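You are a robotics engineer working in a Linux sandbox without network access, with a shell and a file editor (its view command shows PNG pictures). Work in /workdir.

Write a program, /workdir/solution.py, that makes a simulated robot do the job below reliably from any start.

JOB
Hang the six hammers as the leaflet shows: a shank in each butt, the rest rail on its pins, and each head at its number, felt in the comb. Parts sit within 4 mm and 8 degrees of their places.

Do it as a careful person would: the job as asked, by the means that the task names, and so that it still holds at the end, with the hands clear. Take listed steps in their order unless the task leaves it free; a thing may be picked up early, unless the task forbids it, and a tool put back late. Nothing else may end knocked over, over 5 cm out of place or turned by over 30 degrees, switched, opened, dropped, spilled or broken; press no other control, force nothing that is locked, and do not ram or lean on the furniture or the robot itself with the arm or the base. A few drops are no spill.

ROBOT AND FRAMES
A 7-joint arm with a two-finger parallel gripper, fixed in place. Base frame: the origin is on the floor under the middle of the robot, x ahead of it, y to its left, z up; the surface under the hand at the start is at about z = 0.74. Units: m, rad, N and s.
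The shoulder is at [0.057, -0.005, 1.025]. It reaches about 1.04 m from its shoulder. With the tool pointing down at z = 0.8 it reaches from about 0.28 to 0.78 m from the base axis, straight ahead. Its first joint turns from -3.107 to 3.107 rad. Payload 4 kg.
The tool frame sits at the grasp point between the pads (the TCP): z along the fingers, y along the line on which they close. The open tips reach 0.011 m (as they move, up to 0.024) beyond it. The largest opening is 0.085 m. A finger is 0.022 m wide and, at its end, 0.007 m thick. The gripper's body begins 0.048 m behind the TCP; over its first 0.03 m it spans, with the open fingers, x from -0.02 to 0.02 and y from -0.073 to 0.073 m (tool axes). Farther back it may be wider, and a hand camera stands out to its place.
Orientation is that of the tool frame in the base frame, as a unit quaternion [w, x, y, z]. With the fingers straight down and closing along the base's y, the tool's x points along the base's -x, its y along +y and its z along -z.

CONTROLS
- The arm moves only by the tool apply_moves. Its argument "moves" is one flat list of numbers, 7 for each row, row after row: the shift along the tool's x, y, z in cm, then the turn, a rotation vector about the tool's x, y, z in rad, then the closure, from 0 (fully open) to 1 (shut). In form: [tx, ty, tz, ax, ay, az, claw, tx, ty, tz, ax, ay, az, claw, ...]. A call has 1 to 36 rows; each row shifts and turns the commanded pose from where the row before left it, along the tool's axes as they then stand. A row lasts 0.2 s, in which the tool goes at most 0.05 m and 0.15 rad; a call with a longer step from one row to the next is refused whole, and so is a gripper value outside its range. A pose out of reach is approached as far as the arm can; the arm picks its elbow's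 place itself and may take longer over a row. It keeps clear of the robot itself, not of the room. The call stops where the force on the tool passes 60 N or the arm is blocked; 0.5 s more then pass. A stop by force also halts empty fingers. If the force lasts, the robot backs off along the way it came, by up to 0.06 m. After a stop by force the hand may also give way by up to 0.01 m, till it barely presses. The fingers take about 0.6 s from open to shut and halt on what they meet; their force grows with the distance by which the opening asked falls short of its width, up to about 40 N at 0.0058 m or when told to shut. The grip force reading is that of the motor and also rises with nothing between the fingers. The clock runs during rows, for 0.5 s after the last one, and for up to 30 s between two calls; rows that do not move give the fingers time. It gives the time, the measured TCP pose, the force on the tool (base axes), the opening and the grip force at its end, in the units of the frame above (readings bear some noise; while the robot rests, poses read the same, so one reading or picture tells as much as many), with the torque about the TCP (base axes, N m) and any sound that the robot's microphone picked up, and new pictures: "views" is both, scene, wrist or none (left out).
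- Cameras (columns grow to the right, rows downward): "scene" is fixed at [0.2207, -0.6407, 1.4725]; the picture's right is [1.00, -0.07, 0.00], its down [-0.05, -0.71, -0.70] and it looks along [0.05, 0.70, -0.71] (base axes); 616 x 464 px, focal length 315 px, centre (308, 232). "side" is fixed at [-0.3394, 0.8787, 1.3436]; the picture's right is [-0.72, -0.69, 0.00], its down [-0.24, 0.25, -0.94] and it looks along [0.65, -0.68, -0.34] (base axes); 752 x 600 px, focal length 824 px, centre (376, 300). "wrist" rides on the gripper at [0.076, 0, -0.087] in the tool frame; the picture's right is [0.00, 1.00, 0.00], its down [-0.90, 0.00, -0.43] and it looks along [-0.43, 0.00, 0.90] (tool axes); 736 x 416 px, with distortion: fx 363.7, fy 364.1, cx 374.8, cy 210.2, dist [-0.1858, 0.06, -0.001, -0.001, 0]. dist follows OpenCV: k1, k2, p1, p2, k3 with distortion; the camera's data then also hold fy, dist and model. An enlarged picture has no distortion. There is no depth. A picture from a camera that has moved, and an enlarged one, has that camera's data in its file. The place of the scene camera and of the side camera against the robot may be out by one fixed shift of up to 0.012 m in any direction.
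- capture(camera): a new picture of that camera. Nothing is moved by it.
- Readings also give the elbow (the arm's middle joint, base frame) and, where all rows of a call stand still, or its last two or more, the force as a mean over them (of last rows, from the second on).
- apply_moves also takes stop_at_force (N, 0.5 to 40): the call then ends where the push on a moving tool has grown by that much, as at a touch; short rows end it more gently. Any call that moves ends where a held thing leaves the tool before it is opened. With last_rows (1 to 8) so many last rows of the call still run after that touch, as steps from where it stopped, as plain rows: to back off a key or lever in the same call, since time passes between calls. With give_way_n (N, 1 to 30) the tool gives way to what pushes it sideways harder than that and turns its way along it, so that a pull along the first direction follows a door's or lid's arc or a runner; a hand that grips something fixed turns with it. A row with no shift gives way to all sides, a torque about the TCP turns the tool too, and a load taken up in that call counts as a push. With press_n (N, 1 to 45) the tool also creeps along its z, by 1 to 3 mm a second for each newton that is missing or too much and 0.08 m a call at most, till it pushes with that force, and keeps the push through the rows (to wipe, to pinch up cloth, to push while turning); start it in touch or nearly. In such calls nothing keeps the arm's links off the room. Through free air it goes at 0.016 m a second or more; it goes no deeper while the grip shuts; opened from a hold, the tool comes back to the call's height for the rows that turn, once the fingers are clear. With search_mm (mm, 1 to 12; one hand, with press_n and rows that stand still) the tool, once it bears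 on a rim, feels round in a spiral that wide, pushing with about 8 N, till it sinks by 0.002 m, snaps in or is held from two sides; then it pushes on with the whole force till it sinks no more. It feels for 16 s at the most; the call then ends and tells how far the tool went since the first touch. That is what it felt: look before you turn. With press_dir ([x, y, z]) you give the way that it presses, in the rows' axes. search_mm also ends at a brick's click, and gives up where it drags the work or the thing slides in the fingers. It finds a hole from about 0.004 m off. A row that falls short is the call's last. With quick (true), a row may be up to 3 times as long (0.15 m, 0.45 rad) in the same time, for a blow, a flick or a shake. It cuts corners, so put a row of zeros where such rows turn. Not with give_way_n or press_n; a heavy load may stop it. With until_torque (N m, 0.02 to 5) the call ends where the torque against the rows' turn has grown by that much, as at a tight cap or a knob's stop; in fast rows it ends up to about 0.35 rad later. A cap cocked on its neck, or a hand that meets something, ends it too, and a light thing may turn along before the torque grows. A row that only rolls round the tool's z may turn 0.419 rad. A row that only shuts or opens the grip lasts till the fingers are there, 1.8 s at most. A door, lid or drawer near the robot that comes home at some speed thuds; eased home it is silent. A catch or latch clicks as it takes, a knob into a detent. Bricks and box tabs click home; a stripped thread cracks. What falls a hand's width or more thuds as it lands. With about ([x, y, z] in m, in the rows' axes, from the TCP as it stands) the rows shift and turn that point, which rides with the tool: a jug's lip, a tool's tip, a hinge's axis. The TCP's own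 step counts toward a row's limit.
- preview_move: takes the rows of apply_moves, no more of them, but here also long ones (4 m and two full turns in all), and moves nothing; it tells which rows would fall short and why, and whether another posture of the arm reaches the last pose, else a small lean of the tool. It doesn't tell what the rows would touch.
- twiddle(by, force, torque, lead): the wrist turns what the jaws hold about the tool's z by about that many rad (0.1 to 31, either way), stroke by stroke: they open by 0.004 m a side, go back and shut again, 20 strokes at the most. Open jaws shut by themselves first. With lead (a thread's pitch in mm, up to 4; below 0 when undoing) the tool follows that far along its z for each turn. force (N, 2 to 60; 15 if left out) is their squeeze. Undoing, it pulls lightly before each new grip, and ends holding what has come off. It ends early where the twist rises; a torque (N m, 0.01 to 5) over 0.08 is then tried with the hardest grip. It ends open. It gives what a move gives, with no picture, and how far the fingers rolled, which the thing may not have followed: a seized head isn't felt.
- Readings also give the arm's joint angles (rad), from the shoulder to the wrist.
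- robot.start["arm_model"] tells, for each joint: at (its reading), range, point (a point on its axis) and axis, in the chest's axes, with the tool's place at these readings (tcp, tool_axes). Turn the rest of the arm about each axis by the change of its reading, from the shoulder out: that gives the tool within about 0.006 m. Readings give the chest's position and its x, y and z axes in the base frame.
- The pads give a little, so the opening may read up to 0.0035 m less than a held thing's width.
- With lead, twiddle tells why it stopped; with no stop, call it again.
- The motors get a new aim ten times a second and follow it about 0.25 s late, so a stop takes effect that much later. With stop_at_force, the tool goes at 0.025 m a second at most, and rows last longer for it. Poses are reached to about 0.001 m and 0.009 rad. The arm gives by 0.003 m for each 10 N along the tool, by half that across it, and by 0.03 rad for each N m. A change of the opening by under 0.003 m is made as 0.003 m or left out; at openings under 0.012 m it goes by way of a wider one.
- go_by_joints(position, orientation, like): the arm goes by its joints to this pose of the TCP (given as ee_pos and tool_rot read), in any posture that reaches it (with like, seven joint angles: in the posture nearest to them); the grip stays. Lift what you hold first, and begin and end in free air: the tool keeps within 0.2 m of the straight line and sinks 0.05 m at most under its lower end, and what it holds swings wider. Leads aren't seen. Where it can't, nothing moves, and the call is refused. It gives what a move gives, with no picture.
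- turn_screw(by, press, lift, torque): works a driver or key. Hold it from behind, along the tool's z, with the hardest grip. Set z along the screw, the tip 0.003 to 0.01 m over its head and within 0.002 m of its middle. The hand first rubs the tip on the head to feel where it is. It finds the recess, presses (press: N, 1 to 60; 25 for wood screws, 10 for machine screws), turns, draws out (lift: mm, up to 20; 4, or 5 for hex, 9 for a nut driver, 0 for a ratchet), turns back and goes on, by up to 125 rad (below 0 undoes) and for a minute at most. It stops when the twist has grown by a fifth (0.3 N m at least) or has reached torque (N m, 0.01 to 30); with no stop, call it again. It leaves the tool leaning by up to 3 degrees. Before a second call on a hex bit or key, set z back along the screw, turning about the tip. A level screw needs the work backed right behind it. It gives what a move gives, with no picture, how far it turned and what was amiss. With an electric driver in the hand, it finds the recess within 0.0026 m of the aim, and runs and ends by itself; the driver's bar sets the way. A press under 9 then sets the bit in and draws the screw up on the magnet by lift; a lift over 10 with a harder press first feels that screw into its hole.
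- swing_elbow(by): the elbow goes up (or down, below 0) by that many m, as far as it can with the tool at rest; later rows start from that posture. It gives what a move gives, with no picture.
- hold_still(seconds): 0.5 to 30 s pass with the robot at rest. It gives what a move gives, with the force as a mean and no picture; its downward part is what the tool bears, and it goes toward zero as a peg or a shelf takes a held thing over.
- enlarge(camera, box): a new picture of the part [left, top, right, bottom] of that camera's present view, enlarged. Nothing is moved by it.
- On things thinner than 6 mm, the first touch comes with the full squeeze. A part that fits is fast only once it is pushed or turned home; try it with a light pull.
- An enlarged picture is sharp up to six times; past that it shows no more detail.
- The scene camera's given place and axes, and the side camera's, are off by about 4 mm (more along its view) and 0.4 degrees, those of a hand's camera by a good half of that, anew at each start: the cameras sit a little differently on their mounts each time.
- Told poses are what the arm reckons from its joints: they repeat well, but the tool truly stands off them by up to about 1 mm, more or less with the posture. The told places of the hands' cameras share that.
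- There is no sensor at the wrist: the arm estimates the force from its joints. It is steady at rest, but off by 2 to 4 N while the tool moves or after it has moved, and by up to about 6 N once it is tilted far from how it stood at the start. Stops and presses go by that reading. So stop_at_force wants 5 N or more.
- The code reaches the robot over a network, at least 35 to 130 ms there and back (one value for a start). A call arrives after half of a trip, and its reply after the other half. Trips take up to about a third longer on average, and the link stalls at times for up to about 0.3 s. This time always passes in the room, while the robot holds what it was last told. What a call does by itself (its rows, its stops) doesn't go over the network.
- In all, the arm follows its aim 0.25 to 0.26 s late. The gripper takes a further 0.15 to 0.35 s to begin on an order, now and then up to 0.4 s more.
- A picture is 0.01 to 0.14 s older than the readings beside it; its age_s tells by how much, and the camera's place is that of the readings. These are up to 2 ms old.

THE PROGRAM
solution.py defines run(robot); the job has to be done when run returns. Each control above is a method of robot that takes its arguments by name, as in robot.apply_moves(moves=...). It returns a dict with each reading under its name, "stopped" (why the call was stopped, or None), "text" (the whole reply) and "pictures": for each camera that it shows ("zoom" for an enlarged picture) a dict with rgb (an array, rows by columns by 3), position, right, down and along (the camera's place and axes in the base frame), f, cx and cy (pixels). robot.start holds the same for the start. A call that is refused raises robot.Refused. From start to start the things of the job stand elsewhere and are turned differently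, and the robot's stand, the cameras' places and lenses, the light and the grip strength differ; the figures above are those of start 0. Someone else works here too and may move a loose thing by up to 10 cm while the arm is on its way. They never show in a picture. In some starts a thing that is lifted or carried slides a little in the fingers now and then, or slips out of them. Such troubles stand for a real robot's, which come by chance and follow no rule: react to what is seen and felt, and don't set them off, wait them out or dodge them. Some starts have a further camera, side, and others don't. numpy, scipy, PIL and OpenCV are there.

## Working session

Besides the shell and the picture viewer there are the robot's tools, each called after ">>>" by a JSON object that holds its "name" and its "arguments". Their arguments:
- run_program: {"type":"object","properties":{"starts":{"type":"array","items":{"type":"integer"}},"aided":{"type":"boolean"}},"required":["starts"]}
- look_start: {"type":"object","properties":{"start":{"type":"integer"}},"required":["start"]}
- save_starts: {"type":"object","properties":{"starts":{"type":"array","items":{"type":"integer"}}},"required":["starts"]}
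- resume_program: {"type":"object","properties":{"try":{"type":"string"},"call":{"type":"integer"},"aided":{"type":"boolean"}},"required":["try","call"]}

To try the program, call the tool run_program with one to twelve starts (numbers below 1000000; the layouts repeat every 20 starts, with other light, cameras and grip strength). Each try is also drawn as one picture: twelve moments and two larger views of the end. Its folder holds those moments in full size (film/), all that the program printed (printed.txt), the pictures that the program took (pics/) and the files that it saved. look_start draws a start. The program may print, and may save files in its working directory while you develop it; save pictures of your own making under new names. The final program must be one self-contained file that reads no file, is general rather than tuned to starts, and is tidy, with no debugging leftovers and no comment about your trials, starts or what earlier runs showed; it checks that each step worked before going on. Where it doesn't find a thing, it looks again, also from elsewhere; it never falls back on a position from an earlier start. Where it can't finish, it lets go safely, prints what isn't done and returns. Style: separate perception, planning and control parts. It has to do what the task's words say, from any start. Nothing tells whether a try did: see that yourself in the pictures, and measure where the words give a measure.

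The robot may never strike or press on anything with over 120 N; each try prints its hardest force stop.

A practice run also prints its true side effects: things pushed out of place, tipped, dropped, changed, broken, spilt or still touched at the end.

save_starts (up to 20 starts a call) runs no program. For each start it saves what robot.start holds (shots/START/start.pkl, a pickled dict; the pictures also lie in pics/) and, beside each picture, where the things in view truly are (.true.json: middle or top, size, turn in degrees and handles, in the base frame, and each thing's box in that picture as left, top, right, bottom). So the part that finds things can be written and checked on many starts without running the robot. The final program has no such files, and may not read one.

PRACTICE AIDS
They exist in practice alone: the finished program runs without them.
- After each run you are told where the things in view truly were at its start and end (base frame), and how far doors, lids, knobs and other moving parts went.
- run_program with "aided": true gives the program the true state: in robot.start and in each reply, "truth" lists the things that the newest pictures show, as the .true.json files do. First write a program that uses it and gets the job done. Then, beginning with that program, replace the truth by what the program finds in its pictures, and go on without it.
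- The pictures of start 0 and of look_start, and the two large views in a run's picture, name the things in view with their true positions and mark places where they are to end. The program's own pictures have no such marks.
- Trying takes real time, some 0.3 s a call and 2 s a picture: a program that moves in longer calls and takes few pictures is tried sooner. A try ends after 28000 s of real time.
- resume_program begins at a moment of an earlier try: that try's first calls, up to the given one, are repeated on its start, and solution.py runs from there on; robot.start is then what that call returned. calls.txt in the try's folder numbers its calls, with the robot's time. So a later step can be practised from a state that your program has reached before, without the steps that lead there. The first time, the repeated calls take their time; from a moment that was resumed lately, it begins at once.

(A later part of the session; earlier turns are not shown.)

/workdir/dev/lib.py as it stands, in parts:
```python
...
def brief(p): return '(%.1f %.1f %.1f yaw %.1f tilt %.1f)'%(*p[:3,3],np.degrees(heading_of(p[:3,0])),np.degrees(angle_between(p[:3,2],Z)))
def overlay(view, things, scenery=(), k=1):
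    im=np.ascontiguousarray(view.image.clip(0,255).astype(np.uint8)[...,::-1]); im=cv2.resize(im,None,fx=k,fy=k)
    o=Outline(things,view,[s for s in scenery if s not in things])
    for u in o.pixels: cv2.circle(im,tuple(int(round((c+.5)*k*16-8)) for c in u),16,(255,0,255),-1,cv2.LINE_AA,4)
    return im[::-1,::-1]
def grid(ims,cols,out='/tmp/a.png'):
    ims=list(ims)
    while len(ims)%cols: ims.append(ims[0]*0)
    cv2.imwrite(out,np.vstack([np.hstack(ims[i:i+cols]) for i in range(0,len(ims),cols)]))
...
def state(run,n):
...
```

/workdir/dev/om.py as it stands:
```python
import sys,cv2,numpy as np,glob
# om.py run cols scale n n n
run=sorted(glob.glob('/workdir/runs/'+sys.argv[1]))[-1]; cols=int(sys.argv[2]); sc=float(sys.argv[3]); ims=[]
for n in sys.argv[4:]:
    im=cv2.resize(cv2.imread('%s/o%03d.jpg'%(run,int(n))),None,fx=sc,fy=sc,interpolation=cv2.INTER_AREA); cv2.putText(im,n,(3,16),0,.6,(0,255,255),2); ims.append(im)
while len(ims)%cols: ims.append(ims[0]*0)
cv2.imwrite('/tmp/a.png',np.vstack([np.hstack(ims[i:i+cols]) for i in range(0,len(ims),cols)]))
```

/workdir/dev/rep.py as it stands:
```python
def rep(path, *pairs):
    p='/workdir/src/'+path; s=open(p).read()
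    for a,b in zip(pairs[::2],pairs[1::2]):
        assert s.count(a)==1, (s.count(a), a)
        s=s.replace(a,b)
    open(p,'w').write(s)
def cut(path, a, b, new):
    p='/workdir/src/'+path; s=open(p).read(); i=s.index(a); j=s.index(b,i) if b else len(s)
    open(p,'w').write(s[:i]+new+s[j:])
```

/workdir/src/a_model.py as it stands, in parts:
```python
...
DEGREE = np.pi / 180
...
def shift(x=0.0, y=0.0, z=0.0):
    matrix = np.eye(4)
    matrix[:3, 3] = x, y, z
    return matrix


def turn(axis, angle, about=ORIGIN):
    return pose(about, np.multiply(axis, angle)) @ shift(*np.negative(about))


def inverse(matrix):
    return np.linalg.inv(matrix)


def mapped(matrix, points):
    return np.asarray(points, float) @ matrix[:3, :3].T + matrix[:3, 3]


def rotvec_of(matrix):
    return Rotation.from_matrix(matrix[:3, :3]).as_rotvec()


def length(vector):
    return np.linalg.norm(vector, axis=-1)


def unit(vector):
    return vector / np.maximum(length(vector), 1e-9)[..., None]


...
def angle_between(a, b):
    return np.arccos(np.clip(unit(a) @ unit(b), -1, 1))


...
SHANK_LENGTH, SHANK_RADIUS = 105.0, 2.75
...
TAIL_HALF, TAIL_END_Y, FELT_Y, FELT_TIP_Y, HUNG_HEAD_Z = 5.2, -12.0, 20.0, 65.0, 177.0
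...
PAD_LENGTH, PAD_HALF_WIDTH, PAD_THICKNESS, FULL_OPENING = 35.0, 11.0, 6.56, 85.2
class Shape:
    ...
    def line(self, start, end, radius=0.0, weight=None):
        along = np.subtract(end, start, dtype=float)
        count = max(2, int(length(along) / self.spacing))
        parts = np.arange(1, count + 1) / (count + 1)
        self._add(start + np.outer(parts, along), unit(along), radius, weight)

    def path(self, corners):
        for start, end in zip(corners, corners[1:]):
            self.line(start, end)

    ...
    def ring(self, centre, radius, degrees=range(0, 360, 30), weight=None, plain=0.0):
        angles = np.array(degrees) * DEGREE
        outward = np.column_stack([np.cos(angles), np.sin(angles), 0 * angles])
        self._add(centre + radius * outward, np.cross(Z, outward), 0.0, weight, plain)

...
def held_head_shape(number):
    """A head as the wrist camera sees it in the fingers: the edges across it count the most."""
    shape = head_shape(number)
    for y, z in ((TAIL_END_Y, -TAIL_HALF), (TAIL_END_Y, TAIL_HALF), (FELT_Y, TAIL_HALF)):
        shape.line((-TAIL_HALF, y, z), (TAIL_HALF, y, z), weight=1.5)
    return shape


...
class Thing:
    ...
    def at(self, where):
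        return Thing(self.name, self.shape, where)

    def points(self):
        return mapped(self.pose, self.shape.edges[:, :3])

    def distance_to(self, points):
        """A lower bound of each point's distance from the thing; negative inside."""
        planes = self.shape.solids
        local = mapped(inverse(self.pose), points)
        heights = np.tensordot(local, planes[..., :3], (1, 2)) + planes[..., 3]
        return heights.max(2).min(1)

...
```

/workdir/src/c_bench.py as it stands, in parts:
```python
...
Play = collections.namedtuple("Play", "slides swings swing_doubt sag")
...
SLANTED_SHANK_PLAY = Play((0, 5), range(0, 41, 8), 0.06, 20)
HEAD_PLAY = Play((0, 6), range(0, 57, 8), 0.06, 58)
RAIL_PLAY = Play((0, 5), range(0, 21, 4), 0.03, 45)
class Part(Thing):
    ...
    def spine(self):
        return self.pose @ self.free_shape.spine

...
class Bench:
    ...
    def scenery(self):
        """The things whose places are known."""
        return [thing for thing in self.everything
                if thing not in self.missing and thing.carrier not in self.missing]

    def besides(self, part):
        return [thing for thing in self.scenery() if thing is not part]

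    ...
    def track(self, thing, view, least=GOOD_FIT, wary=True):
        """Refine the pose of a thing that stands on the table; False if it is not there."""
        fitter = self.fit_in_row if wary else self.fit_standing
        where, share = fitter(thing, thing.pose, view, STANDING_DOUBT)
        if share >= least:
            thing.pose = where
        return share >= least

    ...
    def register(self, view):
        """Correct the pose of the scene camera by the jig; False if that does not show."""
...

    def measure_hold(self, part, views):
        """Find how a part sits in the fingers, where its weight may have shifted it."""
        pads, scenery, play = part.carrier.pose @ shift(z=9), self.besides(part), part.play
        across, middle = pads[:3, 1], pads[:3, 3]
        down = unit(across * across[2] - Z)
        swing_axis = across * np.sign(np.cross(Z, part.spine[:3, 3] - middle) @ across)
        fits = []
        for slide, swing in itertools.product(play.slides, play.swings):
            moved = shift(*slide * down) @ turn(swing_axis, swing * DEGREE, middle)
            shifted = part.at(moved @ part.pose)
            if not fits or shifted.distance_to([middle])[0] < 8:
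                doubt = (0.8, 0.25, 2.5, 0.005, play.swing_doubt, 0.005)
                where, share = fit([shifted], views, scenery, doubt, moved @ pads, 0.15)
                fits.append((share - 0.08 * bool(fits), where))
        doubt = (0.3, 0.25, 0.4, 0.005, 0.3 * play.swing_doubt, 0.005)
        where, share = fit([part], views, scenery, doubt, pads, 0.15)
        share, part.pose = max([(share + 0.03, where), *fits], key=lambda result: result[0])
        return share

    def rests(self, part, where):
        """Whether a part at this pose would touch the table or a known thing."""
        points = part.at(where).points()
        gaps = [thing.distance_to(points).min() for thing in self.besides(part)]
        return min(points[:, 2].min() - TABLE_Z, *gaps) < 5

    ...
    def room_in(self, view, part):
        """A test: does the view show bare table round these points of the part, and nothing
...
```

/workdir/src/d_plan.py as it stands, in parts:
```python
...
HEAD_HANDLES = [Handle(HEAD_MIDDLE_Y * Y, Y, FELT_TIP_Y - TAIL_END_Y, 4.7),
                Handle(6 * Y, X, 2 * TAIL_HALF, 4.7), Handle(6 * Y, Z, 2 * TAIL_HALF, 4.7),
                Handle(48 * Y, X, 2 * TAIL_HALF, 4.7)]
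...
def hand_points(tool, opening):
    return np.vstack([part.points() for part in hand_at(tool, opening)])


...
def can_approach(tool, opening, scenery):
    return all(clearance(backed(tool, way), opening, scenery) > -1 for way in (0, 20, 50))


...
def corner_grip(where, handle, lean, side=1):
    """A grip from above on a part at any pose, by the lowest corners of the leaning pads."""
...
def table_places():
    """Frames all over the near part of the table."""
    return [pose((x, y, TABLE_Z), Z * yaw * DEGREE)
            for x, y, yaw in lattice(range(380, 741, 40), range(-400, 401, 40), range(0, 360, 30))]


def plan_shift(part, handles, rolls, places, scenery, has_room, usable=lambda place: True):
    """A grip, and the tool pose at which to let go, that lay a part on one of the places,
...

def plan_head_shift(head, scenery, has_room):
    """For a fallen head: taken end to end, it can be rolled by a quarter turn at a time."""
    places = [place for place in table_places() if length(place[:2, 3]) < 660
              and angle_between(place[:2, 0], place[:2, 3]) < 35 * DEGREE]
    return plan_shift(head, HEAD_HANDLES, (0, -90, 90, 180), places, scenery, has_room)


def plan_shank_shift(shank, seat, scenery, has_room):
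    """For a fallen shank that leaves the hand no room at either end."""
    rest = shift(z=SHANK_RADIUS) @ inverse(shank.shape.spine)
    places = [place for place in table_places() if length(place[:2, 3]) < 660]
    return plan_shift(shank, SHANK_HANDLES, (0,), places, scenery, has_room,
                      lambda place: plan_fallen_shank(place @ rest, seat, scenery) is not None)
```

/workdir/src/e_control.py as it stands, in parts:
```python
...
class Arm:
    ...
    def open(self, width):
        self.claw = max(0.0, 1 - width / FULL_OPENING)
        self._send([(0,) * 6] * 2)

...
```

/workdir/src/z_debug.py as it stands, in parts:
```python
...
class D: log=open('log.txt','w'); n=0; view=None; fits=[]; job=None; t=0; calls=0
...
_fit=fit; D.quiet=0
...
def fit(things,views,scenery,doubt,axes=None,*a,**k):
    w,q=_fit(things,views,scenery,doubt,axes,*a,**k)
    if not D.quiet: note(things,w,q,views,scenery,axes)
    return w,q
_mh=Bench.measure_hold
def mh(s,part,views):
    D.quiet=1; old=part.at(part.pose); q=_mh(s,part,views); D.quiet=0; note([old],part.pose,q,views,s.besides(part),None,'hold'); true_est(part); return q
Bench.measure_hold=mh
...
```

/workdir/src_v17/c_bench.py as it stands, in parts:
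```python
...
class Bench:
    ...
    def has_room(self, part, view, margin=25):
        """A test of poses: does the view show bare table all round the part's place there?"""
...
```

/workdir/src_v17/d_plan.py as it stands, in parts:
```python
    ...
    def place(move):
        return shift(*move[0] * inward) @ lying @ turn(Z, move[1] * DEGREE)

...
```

View /tmp/a.png

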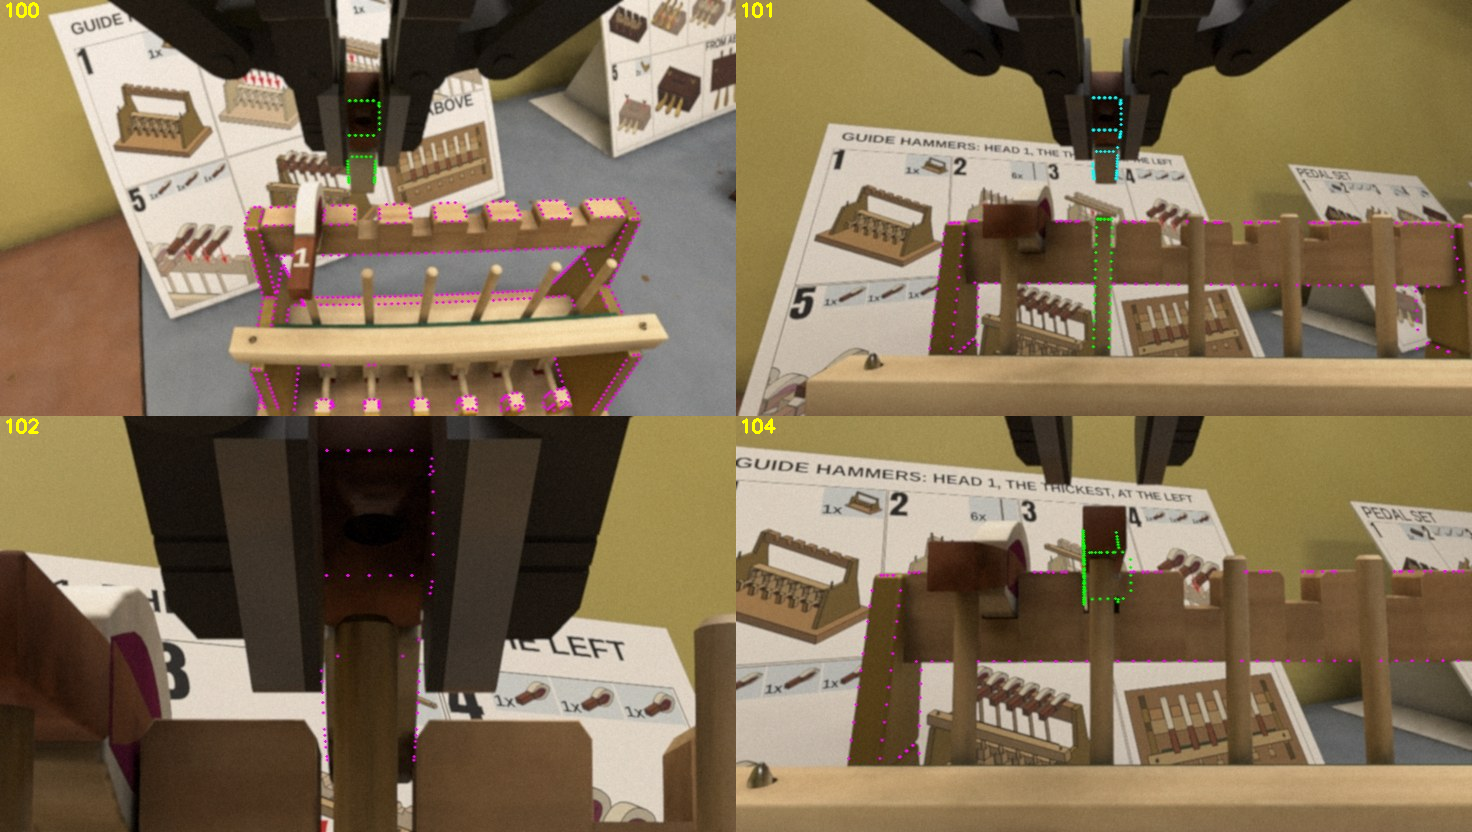

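```bash
cd /workdir; cat > /tmp/p.py <<'E'
exec(open('/workdir/dev/rep.py').read())
rep('a_model.py',
"""        shape.line((-TAIL_HALF, y, z), (TAIL_HALF, y, z), weight=1.5)
""","""        shape.line((-TAIL_HALF, y, z), (TAIL_HALF, y, z), weight=1.5)
    shape.ring((0, 0, -TAIL_HALF), SHANK_RADIUS + 0.15, weight=1.0)
""")
rep('c_bench.py',"range(0, 57, 8), 0.06, 58)","range(0, 89, 8), 0.06, 64)")
E
python /tmp/p.py; cat > dev/t16.py <<'E'
exec(open('/workdir/dev/lib.py').read())
ims=[]
for n in (100,101,102):
    b,hand,held,w,s,T=state('025_start105',n); held.shape=held_head_shape(2)
    if n==100: H=held.local
    held.local=H
    if n<102: b.track(b.jig,w,wary=False)
    r=b.register(s)
    for v in ([w],[w,s]):
        held.local=H; old=held.pose; t=time.time(); q=b.measure_hold(held,v); d=inverse(old)@held.pose; print(n,r,'%.2f'%q,d[:3,3],np.degrees(rotvec_of(d)),brief(held.pose),'%.1f'%(time.time()-t))
    print([(t['centre'],t['tilt']) for t in T if t['name']=='felt hammer head' and t['centre'][2]>0.92], mapped(held.pose,(0,26.5,0)))
    ims+=[cv2.resize(overlay(w,[held],b.scenery()),(736,416)),cv2.resize(overlay(s,[held],b.scenery())[::-1,::-1],(552,416))]
grid(ims,2)
E
python dev/t16.py
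```

```text
100 True 0.65 [-0.26  0.48 -4.96] [-39.94   0.14   0.37] (793.9 147.8 1001.0 yaw -113.4 tilt 36.3) 0.8
100 True 0.47 [-0.44  6.48 -1.86] [-59.13  -0.06  -0.3 ] (799.2 145.5 1004.4 yaw -114.0 tilt 55.5) 1.5
[([0.815, 0.139, 0.982], 62)] [813.29 140.13 982.63]
101 True 0.52 [ 0.6  -1.99 -2.7 ] [-39.75  -0.04  -0.1 ] (794.7 146.2 947.9 yaw -113.9 tilt 12.0) 0.7
101 True 0.40 [0.58 3.06 4.08] [-62.94  -0.02  -0.08] (792.7 147.1 956.0 yaw -113.9 tilt 11.2) 1.3
[([0.825, 0.134, 0.952], 14)] [816.43 136.59 950.85]
102 True 0.56 [-0.6   3.46  3.75] [-68.93   0.01   0.01] (796.3 147.5 931.4 yaw -113.9 tilt 16.1) 0.8
102 True 0.50 [-0.35  1.98  5.42] [-54.57  -0.16  -0.29] (794.2 148.2 931.3 yaw -114.2 tilt 1.8) 1.9
[([0.827, 0.133, 0.928], 13)] [818.34 137.33 930.46]
```

View /tmp/a.png

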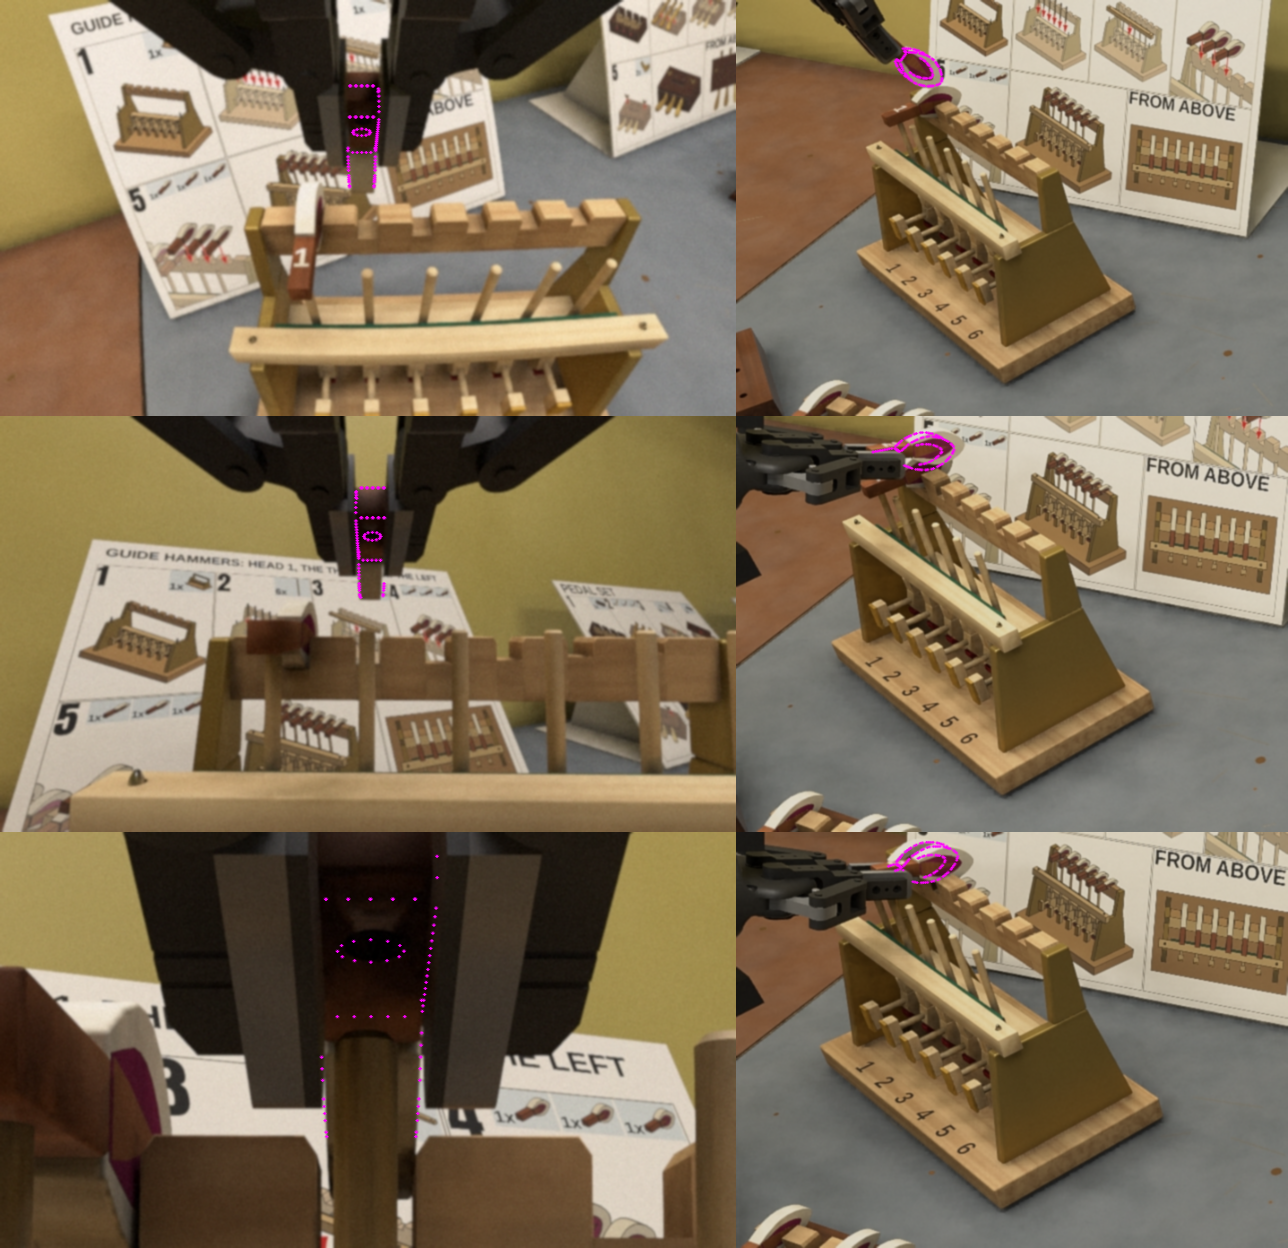

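```bash
cd /workdir; cat > dev/t16.py <<'E'
exec(open('/workdir/dev/lib.py').read())
ims=[]
for n in (100,101,102,103):
    b,hand,held,w,s,T=state('025_start105',n); held.shape=held_head_shape(2)
    if n==100: H=held.local
    held.local=H
    if n<102: b.track(b.jig,w,wary=False)
    r=b.register(s)
    for k in range(2):
        old=held.pose; t=time.time(); q=b.measure_hold(held,[w,s]); d=inverse(old)@held.pose; print(n,r,'%.2f'%q,d[:3,3],np.degrees(rotvec_of(d)),brief(held.pose),'%.1f'%(time.time()-t))
    H=held.local
    print([(t['centre'],t['tilt']) for t in T if t['name']=='felt hammer head' and t['centre'][2]>0.92], mapped(held.pose,(0,26.5,0)))
    ims+=[cv2.resize(overlay(w,[held],b.scenery()),(736,416)),cv2.resize(overlay(s,[held],b.scenery())[::-1,::-1],(552,416))]
grid(ims[:6],2)
E
python dev/t16.py
```

```text
100 True 0.47 [-0.44  6.48 -1.86] [-59.13  -0.06  -0.3 ] (799.2 145.5 1004.4 yaw -114.0 tilt 55.5) 1.7
100 True 0.58 [-0.06  0.25  0.07] [-0.18  0.11 -0.1 ] (799.4 145.4 1004.3 yaw -114.1 tilt 55.7) 1.7
[([0.815, 0.139, 0.982], 62)] [813.41 140.1  982.42]
101 True 0.51 [-0.03  3.4   0.79] [-2.55 -0.07 -0.02] (802.7 143.9 955.4 yaw -114.2 tilt 10.1) 1.5
101 True 0.57 [0.1  0.23 2.59] [-3.4   0.01  0.14] (803.3 143.5 957.9 yaw -114.1 tilt 13.5) 1.4
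[([0.825, 0.134, 0.952], 14)] [826.82 132.98 951.69]
102 True 0.78 [ 0.28 -1.18  1.32] [-1.36  0.18 -0.01] (805.1 143.1 935.0 yaw -114.2 tilt 13.8) 2.0
102 True 0.81 [0.04 0.01 0.03] [-0.04  0.14  0.02] (805.1 143.1 935.0 yaw -114.2 tilt 13.9) 2.0
[([0.827, 0.133, 0.928], 13)] [828.54 132.54 928.64]
103 True 0.82 [ 0.02 -0.23 -0.03] [-0.11  0.21  0.02] (805.1 142.9 935.3 yaw -114.3 tilt 14.0) 2.0
103 True 0.83 [ 0.01 -0.    0.  ] [ 0.01  0.16 -0.03] (805.1 142.9 935.3 yaw -114.4 tilt 14.0) 2.0
[([0.827, 0.133, 0.928], 13)] [828.59 132.4  928.91]
```

```bash
cd /workdir; cat > /tmp/p.py <<'E'
exec(open('/workdir/dev/rep.py').read())
cut('c_bench.py',"    def measure_hold(","    def rests(",'''    def fit_hold(self, part, views):
        """Fit a held part, also as its weight may have shifted it in the fingers."""
        pads, scenery, play = part.carrier.pose @ shift(z=9), self.besides(part), part.play
        across, middle = pads[:3, 1], pads[:3, 3]
        down = unit(across * across[2] - Z)
        swing_axis = across * np.sign(np.cross(Z, part.spine[:3, 3] - middle) @ across)
        doubt = (0.3, 0.25, 0.4, 0.005, 0.3 * play.swing_doubt, 0.005)
        where, share = fit([part], views, scenery, doubt, pads, 0.15)
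        fits = [(where, share + 0.03)]
        for slide, swing in itertools.product(play.slides, play.swings):
            moved = shift(*slide * down) @ turn(swing_axis, swing * DEGREE, middle)
            shifted, far = part.at(moved @ part.pose), bool(slide or swing)
            if not far or (fits[0][1] < 0.8 and shifted.distance_to([middle])[0] < 8):
                doubt = (0.8, 0.25, 2.5, 0.005, play.swing_doubt, 0.005)
                where, share = fit([shifted], views, scenery, doubt, moved @ pads, 0.15)
                fits.append((where, share - 0.08 * far))
        return max(fits, key=lambda result: result[1])[0]

    def measure_hold(self, part, views):
        """Find how a part sits in the fingers; a large shift is followed up step by step."""
        for _ in range(4):
            before = part.points()
            part.pose = self.fit_hold(part, views)
            if length(part.points() - before).max() < 3:
                break

''')
rep('c_bench.py',"HEAD_PLAY = Play((0, 6),","HEAD_PLAY = Play((0, 6, 12),")
rep('z_debug.py',"q=_mh(s,part,views); D.quiet=0;","_mh(s,part,views); q=_fit([part],views,s.besides(part),(.01,.01,.01,1e-4,1e-4,1e-4),None,.15)[1]; D.quiet=0;")
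E
python /tmp/p.py; sed -i 's/q=b.measure_hold(held,\[w,s\]);/b.measure_hold(held,[w,s]); q=0;/; s/range(2)/range(1)/' dev/t16.py; python dev/t16.py; d=runs/025_start108; grep -A4 "^PIC 5[56] " $d/log.txt | cut -c1-130;  d=runs/025_start109; cat $d/printed.txt; awk '/^PIC 65 /{p=1} p' $d/log.txt | grep -v "^  mv\|^PIC\|fit    jig\|fit  stand\|fit d rack\|== find" | cut -c1-120 | awk '/^   loose/{l=$0; getline; print l, $0; next} {print}' | cut -c1-150 | head -90
```

```text
100 True 0.00 [-0.5   6.66 -2.04] [-59.31  -0.01  -0.45] (799.4 145.4 1004.3 yaw -114.1 tilt 55.7) 5.2
[([0.815, 0.139, 0.982], 62)] [813.41 140.1  982.42]
101 True 0.00 [0.52 2.39 5.2 ] [-8.12  0.06 -0.23] (802.1 143.6 959.9 yaw -114.5 tilt 15.7) 7.3
[([0.825, 0.134, 0.952], 14)] [825.34 132.99 952.7 ]
102 True 0.00 [-0.13  0.28 -0.07] [0.3  0.17 0.34] (805.0 143.1 935.3 yaw -114.2 tilt 14.3) 3.2
[([0.827, 0.133, 0.928], 13)] [828.45 132.58 928.69]
103 True 0.00 [ 0.01 -0.13 -0.26] [0.31 0.2  0.02] (805.1 142.9 935.3 yaw -114.3 tilt 14.1) 0.2
[([0.827, 0.133, 0.928], 13)] [828.61 132.43 928.89]
PIC 55 f=970 t=278 call 195
   fit    jig q=0.70 [-0.   0.1  0.3] [-0.  -0.2 -0.3] 1
   fit    jig q=0.68 [-5.  -5.5 -0.1] [ 0.  -0.1  0.1] aside
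   fit shank  q=0.68 [ 0.  -0.   0.4] [-0.2 -0.1  0. ] 2
== fetch_rail the rail
--
PIC 56 f=363 t=286 call 199
!! SETBACK cannot make out the rail
== search the rail
  mv 3   [658.8 110.1 976.4] F [-1.4 -0.5  0. ] op 35.9 S660 e0.2 q 0.08 0.79 -0.26 0.91 0.18 1.45 2.72   
  mv 2   [658.7 109.4 976.3] F [-1.4 -0.4 -0.1] op 85.3 S660 e0.2 q 0.07 0.79 -0.26 0.91 0.18 1.45 2.72   
drops {'shank 4': 0.02, 'the rail': 0.05, 'head 1': 0.85}
t=235 pic 45 call 180 setback: the rail slipped out of the fingers
t=379 pic 65 call 255 setback: head 1 slipped out of the fingers
t=733 pic 113 call 410 setback: head 1 is no longer where it lay
Stopped: head 1 will not go to its place. Not hung: head 1, head 2, head 3, head 4, head 5, head 6.
end t=1177 pics 173 calls 611
   fit head 1 q=0.82 [ 0.1 -0.1  0.2] [ 0.2 -1.4 -0.3] 1
== place_head head 1
DROP head 1 [ 638.4  -22.1 1013. ]
!! SETBACK head 1 slipped out of the fingers
== search head 1
   loose head 1 q=0.73 [-5.7 -0.6 -0.5] [  0.9 167.2   0.1] 3      colour 0.83 at [604.5  61.6 744.3] tilt 83
   loose head 1 q=0.69 [ 21.3   5.  -19.8] [ 9.5 51.  26.3] 3      colour 0.82 at [604.7  60.6 744. ] tilt 83
   loose head 1 q=0.42 [ -4.4 -10.   -0.9] [-12.6  22.6 -10.2] 3      colour 0.65 at [598.1  61.2 754.4] tilt 26
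  swing_elbow 0   [ 502.9  241.9 1081.8] F [ 2.4 -1.9 -1.2] op 85.2 S370 e0.2 q 2.23 0.13 1.90 2.15 -0.96 0.26 -2.09   
  go_by_joints 0   [ 503.1  241.7 1082. ] F [ 3.6 -1.9 -2. ] op 85.2 S370 e0.0 q 1.07 -0.02 0.58 2.14 0.02 0.15 -3.06   
   loose head 1 q=0.63 [-0.5  0.7 -0.4] [-0.4  2.4  0.8] 3      colour 0.91 at [603.7  62.3 745.1] tilt 86
   PINNED True
   TRUE-est [-1.5 -0.3 -0.1] tilt 90 est 94.2
== fetch_head head 1
== shift_part head 1 
   fit head 1 q=0.72 [ 3.3 -2.3  0.6] [-0.2  0.1  1.4] 1
== lay_down  24.4
== let_go  24.4 35
== search head 1
   loose head 1 q=0.64 [-2.8  2.  -0.5] [-0.1 -3.2 -1.3] 3      colour 0.85 at [ 622.6 -160.2  746.5] tilt 93
   loose head 1 q=0.64 [11.9  0.   2.9] [-16.  171.9  -4.1] 3      colour 0.85 at [ 622.6 -160.2  746.5] tilt 93
  swing_elbow 0   [ 561.4   55.1 1082.5] F [ 1.4 -2.  -0.9] op 85.2 S372 e0.3 q 1.75 0.18 1.87 2.15 -1.08 0.34 -1.92   
  go_by_joints 0   [ 561.5   56.  1081.8] F [ 3.  -2.2 -2.4] op 85.2 S372 e0.0 q 0.57 -0.01 0.47 2.13 -0.02 0.15 -2.98  
   loose head 1 q=0.62 [-0.4 -0.1  0.7] [  -0.5 -176.8    0.4] 3      colour 0.94 at [ 622.4 -159.6  746.2] tilt 90
   PINNED True
   TRUE-est [-1.4  0.5  0.6] tilt 90 est 90.2
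== fetch_head head 1
== shift_part head 1 
   fit head 1 q=0.76 [ 2.6 -0.4  1.1] [ 0.2 -0.3  1.3] 1
== lay_down  85.2
== let_go  85.2 35
== search head 1
   loose head 1 q=0.66 [-2.4  0.9 -0.2] [-0.3  1.  -1. ] 3      colour 0.83 at [ 621.8 -160.6  745.9] tilt 89
   loose head 1 q=0.66 [-2.8 -0.3 -2. ] [-0.4  1.1 -1. ] 3      colour 0.83 at [ 621.8 -160.6  745.9] tilt 89
   loose head 1 q=0.67 [-10.1  -0.3  -0.5] [ -12.1 -179.2    0.2] 3      colour 0.83 at [ 621.8 -160.6  746. ] tilt 91
   loose head 1 q=0.54 [-0.4 -0.1  0.8] [-0.6 -3.1 -0.7] 3      colour 0.91 at [ 621.7 -161.1  746. ] tilt 88
   PINNED True
   TRUE-est [-0.7  0.3  1.1] tilt 90 est 92.5
== fetch_head head 1
== shift_part head 1 
   fit head 1 q=0.80 [ 2.3 -0.6  1.1] [ 0.   0.1 -0.1] 1
== lay_down  85.2
== let_go  85.2 35
== search head 1
   loose head 1 q=0.64 [-3.8  1.4 -0.2] [  -2.1 -179.4    0.6] 3      colour 0.82 at [ 622.9 -160.2  745.4] tilt 90
   loose head 1 q=0.64 [-3.2  1.8  0.3] [  -1.5 -177.4    1.4] 3      colour 0.82 at [ 622.9 -160.2  745.4] tilt 90
   loose head 1 q=0.64 [-10.   -0.6  -0.2] [-0.3  0.1 -7.6] 3      colour 0.82 at [ 623.  -160.2  745.4] tilt 90
   loose head 1 q=0.37 [-0.3 -1.7  2.1] [  3.4 -63.3 -11.2] 3      colour 0.52 at [ 620.7 -163.9  753.1] tilt 93
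   loose head 1 q=0.59 [ 1.1 -0.3 -0.9] [ -1.  177.2  -0. ] 3      colour 0.92 at [ 622.7 -161.1  746.2] tilt 87
   PINNED True
   TRUE-est [-1.   0.3  1.2] tilt 90 est 92.6
== fetch_head head 1
== shift_part head 1 
   fit head 1 q=0.05 [ 6.8  1.  -1.4] [-0.  -0.  -0.4] 1
!! SETBACK head 1 is no longer where it lay
== search head 1
   loose head 1 q=0.69 [-11.   -0.7  -1.2] [ 1.2 -1.6 -8.7] 3      colour 0.82 at [ 656.5 -201.7  745.8] tilt 90
   loose head 1 q=0.62 [ 0.3 -0.3 -0.5] [ -0.5 176.8   0.5] 3      colour 0.91 at [ 656.2 -202.   745.9] tilt 87
   PINNED True
   TRUE-est [-1.1  0.8  1.1] tilt 90 est 93.5
== fetch_head head 1
== shift_part head 1 
   fit head 1 q=0.78 [ 1.7 -0.4  1.4] [0.1 0.2 0.5] 1
== lay_down  85.2
== let_go  85.2 35
== search head 1
   loose head 1 q=0.68 [-2.8  0.9  0.2] [-0.6  1.3 -1.3] 3      colour 0.83 at [ 621.6 -200.6  746. ] tilt 89
   loose head 1 q=0.68 [-11.   -0.7  -0.5] [ 0.3  0.3 -8.9] 3      colour 0.83 at [ 621.6 -200.7  746. ] tilt 89
   loose head 1 q=0.60 [ 0.3 -0.5 -0.5] [ -0.5 177.    0.7] 3      colour 0.92 at [ 621.1 -200.9  746.1] tilt 88
   PINNED True
   TRUE-est [-1.2 -0.1 -0. ] tilt 90 est 92.3
== fetch_head head 1
== shift_part head 1 
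   fit head 1 q=0.81 [ 2.2 -0.4  0.7] [0.1 0.  0.5] 1
== lay_down  85.2
== let_go  85.2 35
== search head 1
   loose head 1 q=0.68 [-3.6  1.3  0.2] [-0.6  0.8 -1.2] 3      colour 0.83 at [ 621.8 -201.4  745.9] tilt 89
   loose head 1 q=0.68 [-2.6  1.2 -0.9] [-0.8  3.1 -0.9] 3      colour 0.83 at [ 621.8 -201.4  745.9] tilt 89
   loose head 1 q=0.68 [-10.8  -0.   -0.7] [ 14.4 178.8   0.4] 3      colour 0.83 at [ 621.8 -201.4  745.9] tilt 91
   loose head 1 q=0.55 [-0.9 -0.5 -1. ] [ 0.5 -2.9 -0.3] 3      colour 0.92 at [ 621.3 -202.2  745. ] tilt 92
   PINNED True
   TRUE-est [-1.5  0.6  1.3] tilt 90 est 92.0
== fetch_head head 1
== shift_part head 1 
   fit head 1 q=0.79 [ 1.8 -0.4  1.5] [ 0.1 -0.1  0.8] 1
== lay_down  85.2
== let_go  85.2 35
== search head 1
   loose head 1 q=0.68 [-4.5  1.4 -0.5] [-0.5  0.6 -1.4] 3      colour 0.84 at [ 622.3 -201.2  745.1] tilt 89
```

```bash
cd /workdir; d=runs/025_start109; awk '/^PIC 86 /{p=1} /^PIC 90 /{p=0} p' $d/log.txt | sed -e 's/ q [-0-9. ]*held.*\]/ held/' | cut -c1-150 | head -40; grep -n "shift_part head" runs/02[345]*/log.txt | cut -c1-60 | awk -F: '{print $1}' | uniq -c; python dev/om.py 025_start108 1 1 56; cp /tmp/a.png /tmp/b.png; python dev/om.py 025_start109 2 0.8 86 87 88 99; python -c "
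import cv2,numpy as np
a=cv2.imread('/tmp/a.png'); b=cv2.imread('/tmp/b.png'); b=np.pad(b,((0,0),(0,a.shape[1]-b.shape[1]),(0,0))); cv2.imwrite('/tmp/a.png',np.vstack([a,b]))"
```

```text
PIC 86 f=917 t=524 call 317
  mv 6   [601.9 -67.8 970.2] F [1.1 0.  0.2] op 85.2 S585 e1.2 q 0.73 1.01 1.48 1.34 -0.66 1.36 -2.52   
  mv 9   [ 561.1   55.1 1082.2] F [ 2.2 -2.9 -1.4] op 85.2 S372 e0.3 q 1.69 0.23 1.86 2.15 -1.17 0.40 -1.85   
  swing_elbow 0   [ 561.4   55.1 1082.5] F [ 1.4 -2.  -0.9] op 85.2 S372 e0.3 q 1.75 0.18 1.87 2.15 -1.08 0.34 -1.92   
  go_by_joints 0   [ 561.5   56.  1081.8] F [ 3.  -2.2 -2.4] op 85.2 S372 e0.0 q 0.57 -0.01 0.47 2.13 -0.02 0.15 -2.98   
  mv 9   [602.  -69.5 970.6] F [2.8 2.  0.2] op 85.2 S584 e0.6 q 0.59 0.75 0.94 1.34 -0.18 1.20 -2.88   
PIC 87 f=883 t=537 call 323
   loose head 1 q=0.62 [-0.4 -0.1  0.7] [  -0.5 -176.8    0.4] 3
     colour 0.94 at [ 622.4 -159.6  746.2] tilt 90
   PINNED True
   TRUE-est [-1.4  0.5  0.6] tilt 90 est 90.2
== fetch_head head 1
== shift_part head 1 
  mv 36   [ 469.1  -47.3 1143.6] F [ 2.1 -0.1 -1.5] op 85.2 S591 e0.1 q -0.14 0.23 -0.10 1.29 0.09 1.62 1.78   
  mv 8   [ 443.2  -43.1 1177.7] F [ 1.1  1.1 -1.3] op 85.2 S602 e0.1 q -0.29 0.19 -0.22 1.23 0.04 1.73 2.77   
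PIC 88 f=363 t=548 call 326
  mv 2   [ 443.1  -43.  1177.7] F [ 1.1  1.1 -1.3] op 85.2 S602 e0.1 q -0.29 0.19 -0.22 1.23 0.04 1.73 2.76   
  mv 10   [ 620.8 -159.9  950.9] F [ 0.9  0.7 -1.6] op 85.2 S621 e0.0 q -0.27 0.70 0.02 1.15 -0.02 1.27 1.86   
  mv 5   [ 621.4 -158.4  790.4] F [ 1.6  1.7 -1.6] op 85.2 S580 e0.0 q -0.27 0.89 0.02 1.34 -0.04 0.89 1.89   
PIC 89 f=363 t=554 call 330
   fit head 1 q=0.76 [ 2.6 -0.4  1.1] [ 0.2 -0.3  1.3] 1
  mv 2   [ 622.5 -158.9  790.9] F [ 1.4  1.  -1. ] op 85.2 S587 e0.0 q -0.26 0.90 0.04 1.31 -0.03 0.93 1.87   
  mv 2   [ 621.8 -158.3  790.5] F [ 1.3  0.9 -0.8] op 85.2 S585 e0.0 q -0.26 0.90 0.04 1.32 -0.03 0.92 1.87   
  mv 9 g [ 621.8 -158.7  754.8] F [ 1.  -0.3 -0.3] op 85.2 S582 e0.0 q -0.26 0.95 0.03 1.33 -0.03 0.85 1.87   
  mv 2 g [ 622.  -158.6  755.5] F [ 1.  -0.3 -0.3] op 85.2 S583 e0.0 q -0.26 0.95 0.03 1.33 -0.03 0.85 1.87   
  mv 2   [ 622.1 -158.2  755.7] F [ 1.6  0.1 -0.6] op 76.8 S585 e0.0 q -0.26 0.95 0.03 1.32 -0.03 0.87 1.87   
  mv 6 g [ 621.6 -158.3  775.4] F [ 2.6  1.4 -1.3] op 76.8 S586 e0.0 held  
== lay_down  85.2
  mv 8   [ 619.6 -160.3 1010.3] F [ 1.  -0.1 -0.7] op 76.8 S652 e0.0 held  
  mv 7   [ 620.4 -159.3  783.2] F [ 2.9  0.2 -0.7] op 76.8 S586 e0.0 held  
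  mv 5 g [ 620.4 -160.1  767. ] F [ 2.3 -0.2  1.5] op 76.8 S586 e0.0 held  
  mv 9 g [ 620.8 -160.   755.3] F [ 0.3 -0.3  5.3] op 76.8 S583 e0.0 held  
== let_go  85.2 35
  mv 2   [ 620.7 -160.   755.3] F [ 2.2 -0.5 -0.1] op 85.2 S583 e0.0 q -0.26 0.95 0.04 1.33 -0.04 0.86 1.88   
  mv 9 g [ 620.2 -159.7  788. ] F [ 2.5  0.9 -2.1] op 85.2 S585 e0.0 q -0.26 0.90 0.04 1.32 -0.03 0.92 1.88   
== search head 1
  mv 6   [ 620.  -161.   950.8] F [2.4 0.5 0.3] op 85.2 S627 e0.0 q -0.27 0.72 0.02 1.11 -0.01 1.31 1.86   
  mv 2   [ 620.  -161.   950.4] F [2.3 0.6 0.4] op 85.2 S627 e0.0 q -0.27 0.72 0.02 1.11 -0.01 1.31 1.86   
== find 
  mv 14   [ 615.9   30.6 1176.1] F [ 1.  -1.7  0.5] op 85.2 S714 e0.3 q -0.03 0.68 -0.31 0.48 0.21 1.96 3.07   
      1 runs/025_start101/log.txt
      2 runs/025_start104/log.txt
      1 runs/025_start105/log.txt
      2 runs/025_start108/log.txt
      9 runs/025_start109/log.txt
      1 runs/025_start110/log.txt
```

View /tmp/a.png

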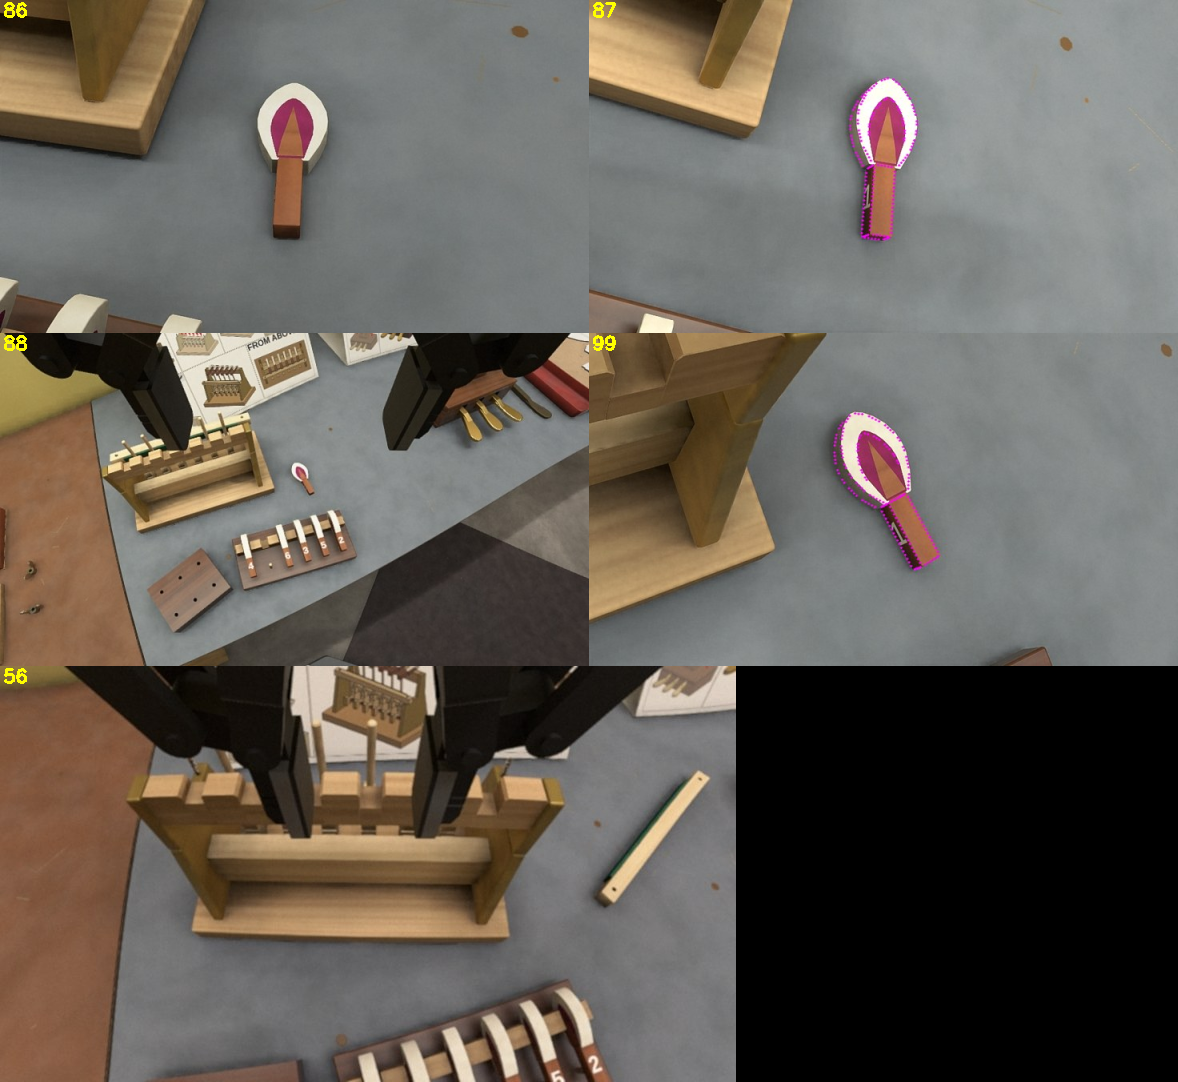

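```bash
cd /workdir; sed -n 1,45p runs/025_start108/log.txt | grep -v "^  mv" | cut -c1-100 | head -36; cat > /tmp/p.py <<'E'
exec(open('/workdir/dev/rep.py').read())
cut('d_plan.py',"def plan_head_shift(","def plan_shank_shift(",'''def plan_head_shift(head, scenery, has_room):
    """For a fallen head: taken end to end, it can be rolled by a quarter turn at a time."""
    def usable(place):
        lying = place @ shift(z=TAIL_HALF) @ inverse(head.shape.spine)
        tools = [lying @ corner_grip(lying, HEAD_HANDLES[0], lean).tool for lean in (-45, 45)]
        return all(has_room(head.at(lying).points(), hand_points(tool, FULL_OPENING))
                   and can_approach(tool, FULL_OPENING, scenery) for tool in tools)

    places = [place for place in table_places() if length(place[:2, 3]) < 660
              and angle_between(place[:2, 0], place[:2, 3]) < 35 * DEGREE]
    return (plan_shift(head, HEAD_HANDLES, (0,), places, scenery, has_room)
            or plan_shift(head, HEAD_HANDLES, (-90, 90, 180), places, scenery, has_room, usable))


''')
E
python /tmp/p.py; cat > dev/t17.py <<'E'
exec(open('/workdir/dev/lib.py').read())
import re,os
for d in sorted(glob.glob('/workdir/runs/025*')):
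    L=open(d+'/log.txt').read().split('\n'); k=0
    for i,l in enumerate(L):
        if l.startswith('== shift_part head') and k<2:
            k+=1; nm=l[14:20]; n=int([x for x in L[i:i+12] if x.startswith('PIC')][0].split()[1])
            b,hand,held,w,s,T=state(os.path.basename(d),n); h=[x for x in b.heads if x.name==nm][0]
            t=time.time(); p=plan_head_shift(h,b.besides(h),b.room_in(w,h))
            print(os.path.basename(d),n,brief(h.pose),'->',p and brief(p[1]@inverse(p[0].tool)),'%.1f s'%(time.time()-t))
E
python dev/t17.py
```

```text
PIC 1 f=976 t=2 call 2
   fit   pads q=0.74 [ 2.3 -0.5  1.4] [ 0.1 -0.   0. ] 1
== find 
PIC 2 f=363 t=5 call 4
   fit    jig q=0.54 [-6.1  1.   0.7] [0.  0.2 0.7] 1
   fit    jig q=0.25 [  6.3 -11.3   3.4] [ 0.1 -0.4  0.9] 1
PIC 3 f=906 t=5 call 5
   fit    jig q=0.63 [ 0.3  0.1 -0.6] [ 0.2 -0.1  0.2] 1
   fit  stand q=0.58 [ 5.8 -1.5  1.7] [-0.4  0.1  1.3] 1
   fit  stand q=0.58 [-5.8  1.5  1.7] [ 0.4 -0.1  1.3] 1
   fit  stand q=0.10 [-14.    1.5   0.8] [0.  0.  0.9] 1
   fit  stand q=0.09 [7.5 1.8 0.1] [-0.1  0.   1.4] 1
PIC 4 f=1398 t=5 call 6
   fit  stand q=0.78 [-0.1 -0.1  0.3] [ 0.1 -0.  -0.3] 1
   fit d rack q=0.69 [-1.1 -2.8  1.9] [-0.1 -0.1  1.3] 1
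   fit d rack q=0.50 [ 1.2 -4.1  2.1] [-0.   0.2  1.3] 1
PIC 5 f=1377 t=5 call 7
   fit d rack q=0.76 [-0.   0.7 -1.6] [ 0.  -0.2 -0. ] 1
   fit e rail q=0.51 [ 3.5 -0.3  0.4] [-0.1 -0.  -1.4] 1
   fit e rail q=0.53 [-3.3  1.3  0.2] [ 0.1 -0.  -1.4] 1
   fit e rail q=0.62 [-2.  -0.9 -0. ] [ 0.   0.  -1.7] 1
   fit e rail q=0.73 [ 2.  -0.3  0. ] [ 0.   0.  -2.1] 1
   fit e rail q=0.12 [ 9.6 -0.6 -0.1] [-0. -0.  1.] 1
   fit e rail q=0.12 [-4.8  3.9 -0.1] [0.  0.  1.6] 1
PIC 6 f=1405 t=5 call 8
   fit e rail q=0.58 [ 0.5  1.5 -0.1] [ 0.  -0.  -0.7] 1
== read_heads
PIC 7 f=640 t=12 call 11
   fit d rack q=0.69 [1.3 1.2 0.2] [-0.1  0.   0. ] 1
== fetch_shank shank 1
PIC 8 f=521 t=21 call 15
   fit  stand q=0.79 [ 0.5  2.1 -0.4] [ 0.4 -0.1 -0. ] 1
   fit shank  q=0.65 [-0.  0.  0.] [-0.   0.1 -0. ] 1
025_start101 114 (577.4 36.2 746.2 yaw -0.4 tilt 91.7) -> (593.5 -80.0 793.9 yaw -90.0 tilt 0.0) 0.5 s
025_start104 125 (436.4 -20.6 767.8 yaw -25.1 tilt 82.9) -> (517.1 66.8 772.9 yaw -60.0 tilt 0.0) 0.4 s
025_start104 141 (506.5 74.4 745.4 yaw 153.1 tilt 91.4) -> (513.5 80.0 757.6 yaw -90.0 tilt 0.0) 0.3 s
025_start105 142 (503.3 -29.4 768.7 yaw -58.5 tilt 46.7) -> (553.5 -120.0 751.9 yaw -90.0 tilt 0.0) 0.4 s
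025_start108 116 (648.3 -135.0 745.6 yaw -137.7 tilt 86.7) -> (597.1 -146.8 782.7 yaw -120.0 tilt 0.0) 0.2 s
025_start108 128 (568.4 -140.6 745.4 yaw 53.5 tilt 91.2) -> (593.5 -160.0 757.2 yaw -90.0 tilt 0.0) 0.2 s
025_start109 76 (604.8 35.8 745.8 yaw -158.8 tilt 94.2) -> (553.5 -240.0 745.1 yaw -44.4 tilt 90.0) 1.3 s
025_start109 88 (596.0 -159.6 745.6 yaw 174.7 tilt 90.2) -> (553.5 -240.0 744.2 yaw -44.9 tilt 90.0) 0.6 s
025_start110 102 (633.0 61.0 776.5 yaw 111.3 tilt 32.2) -> (593.5 200.0 749.9 yaw -90.0 tilt 0.0) 0.5 s
```

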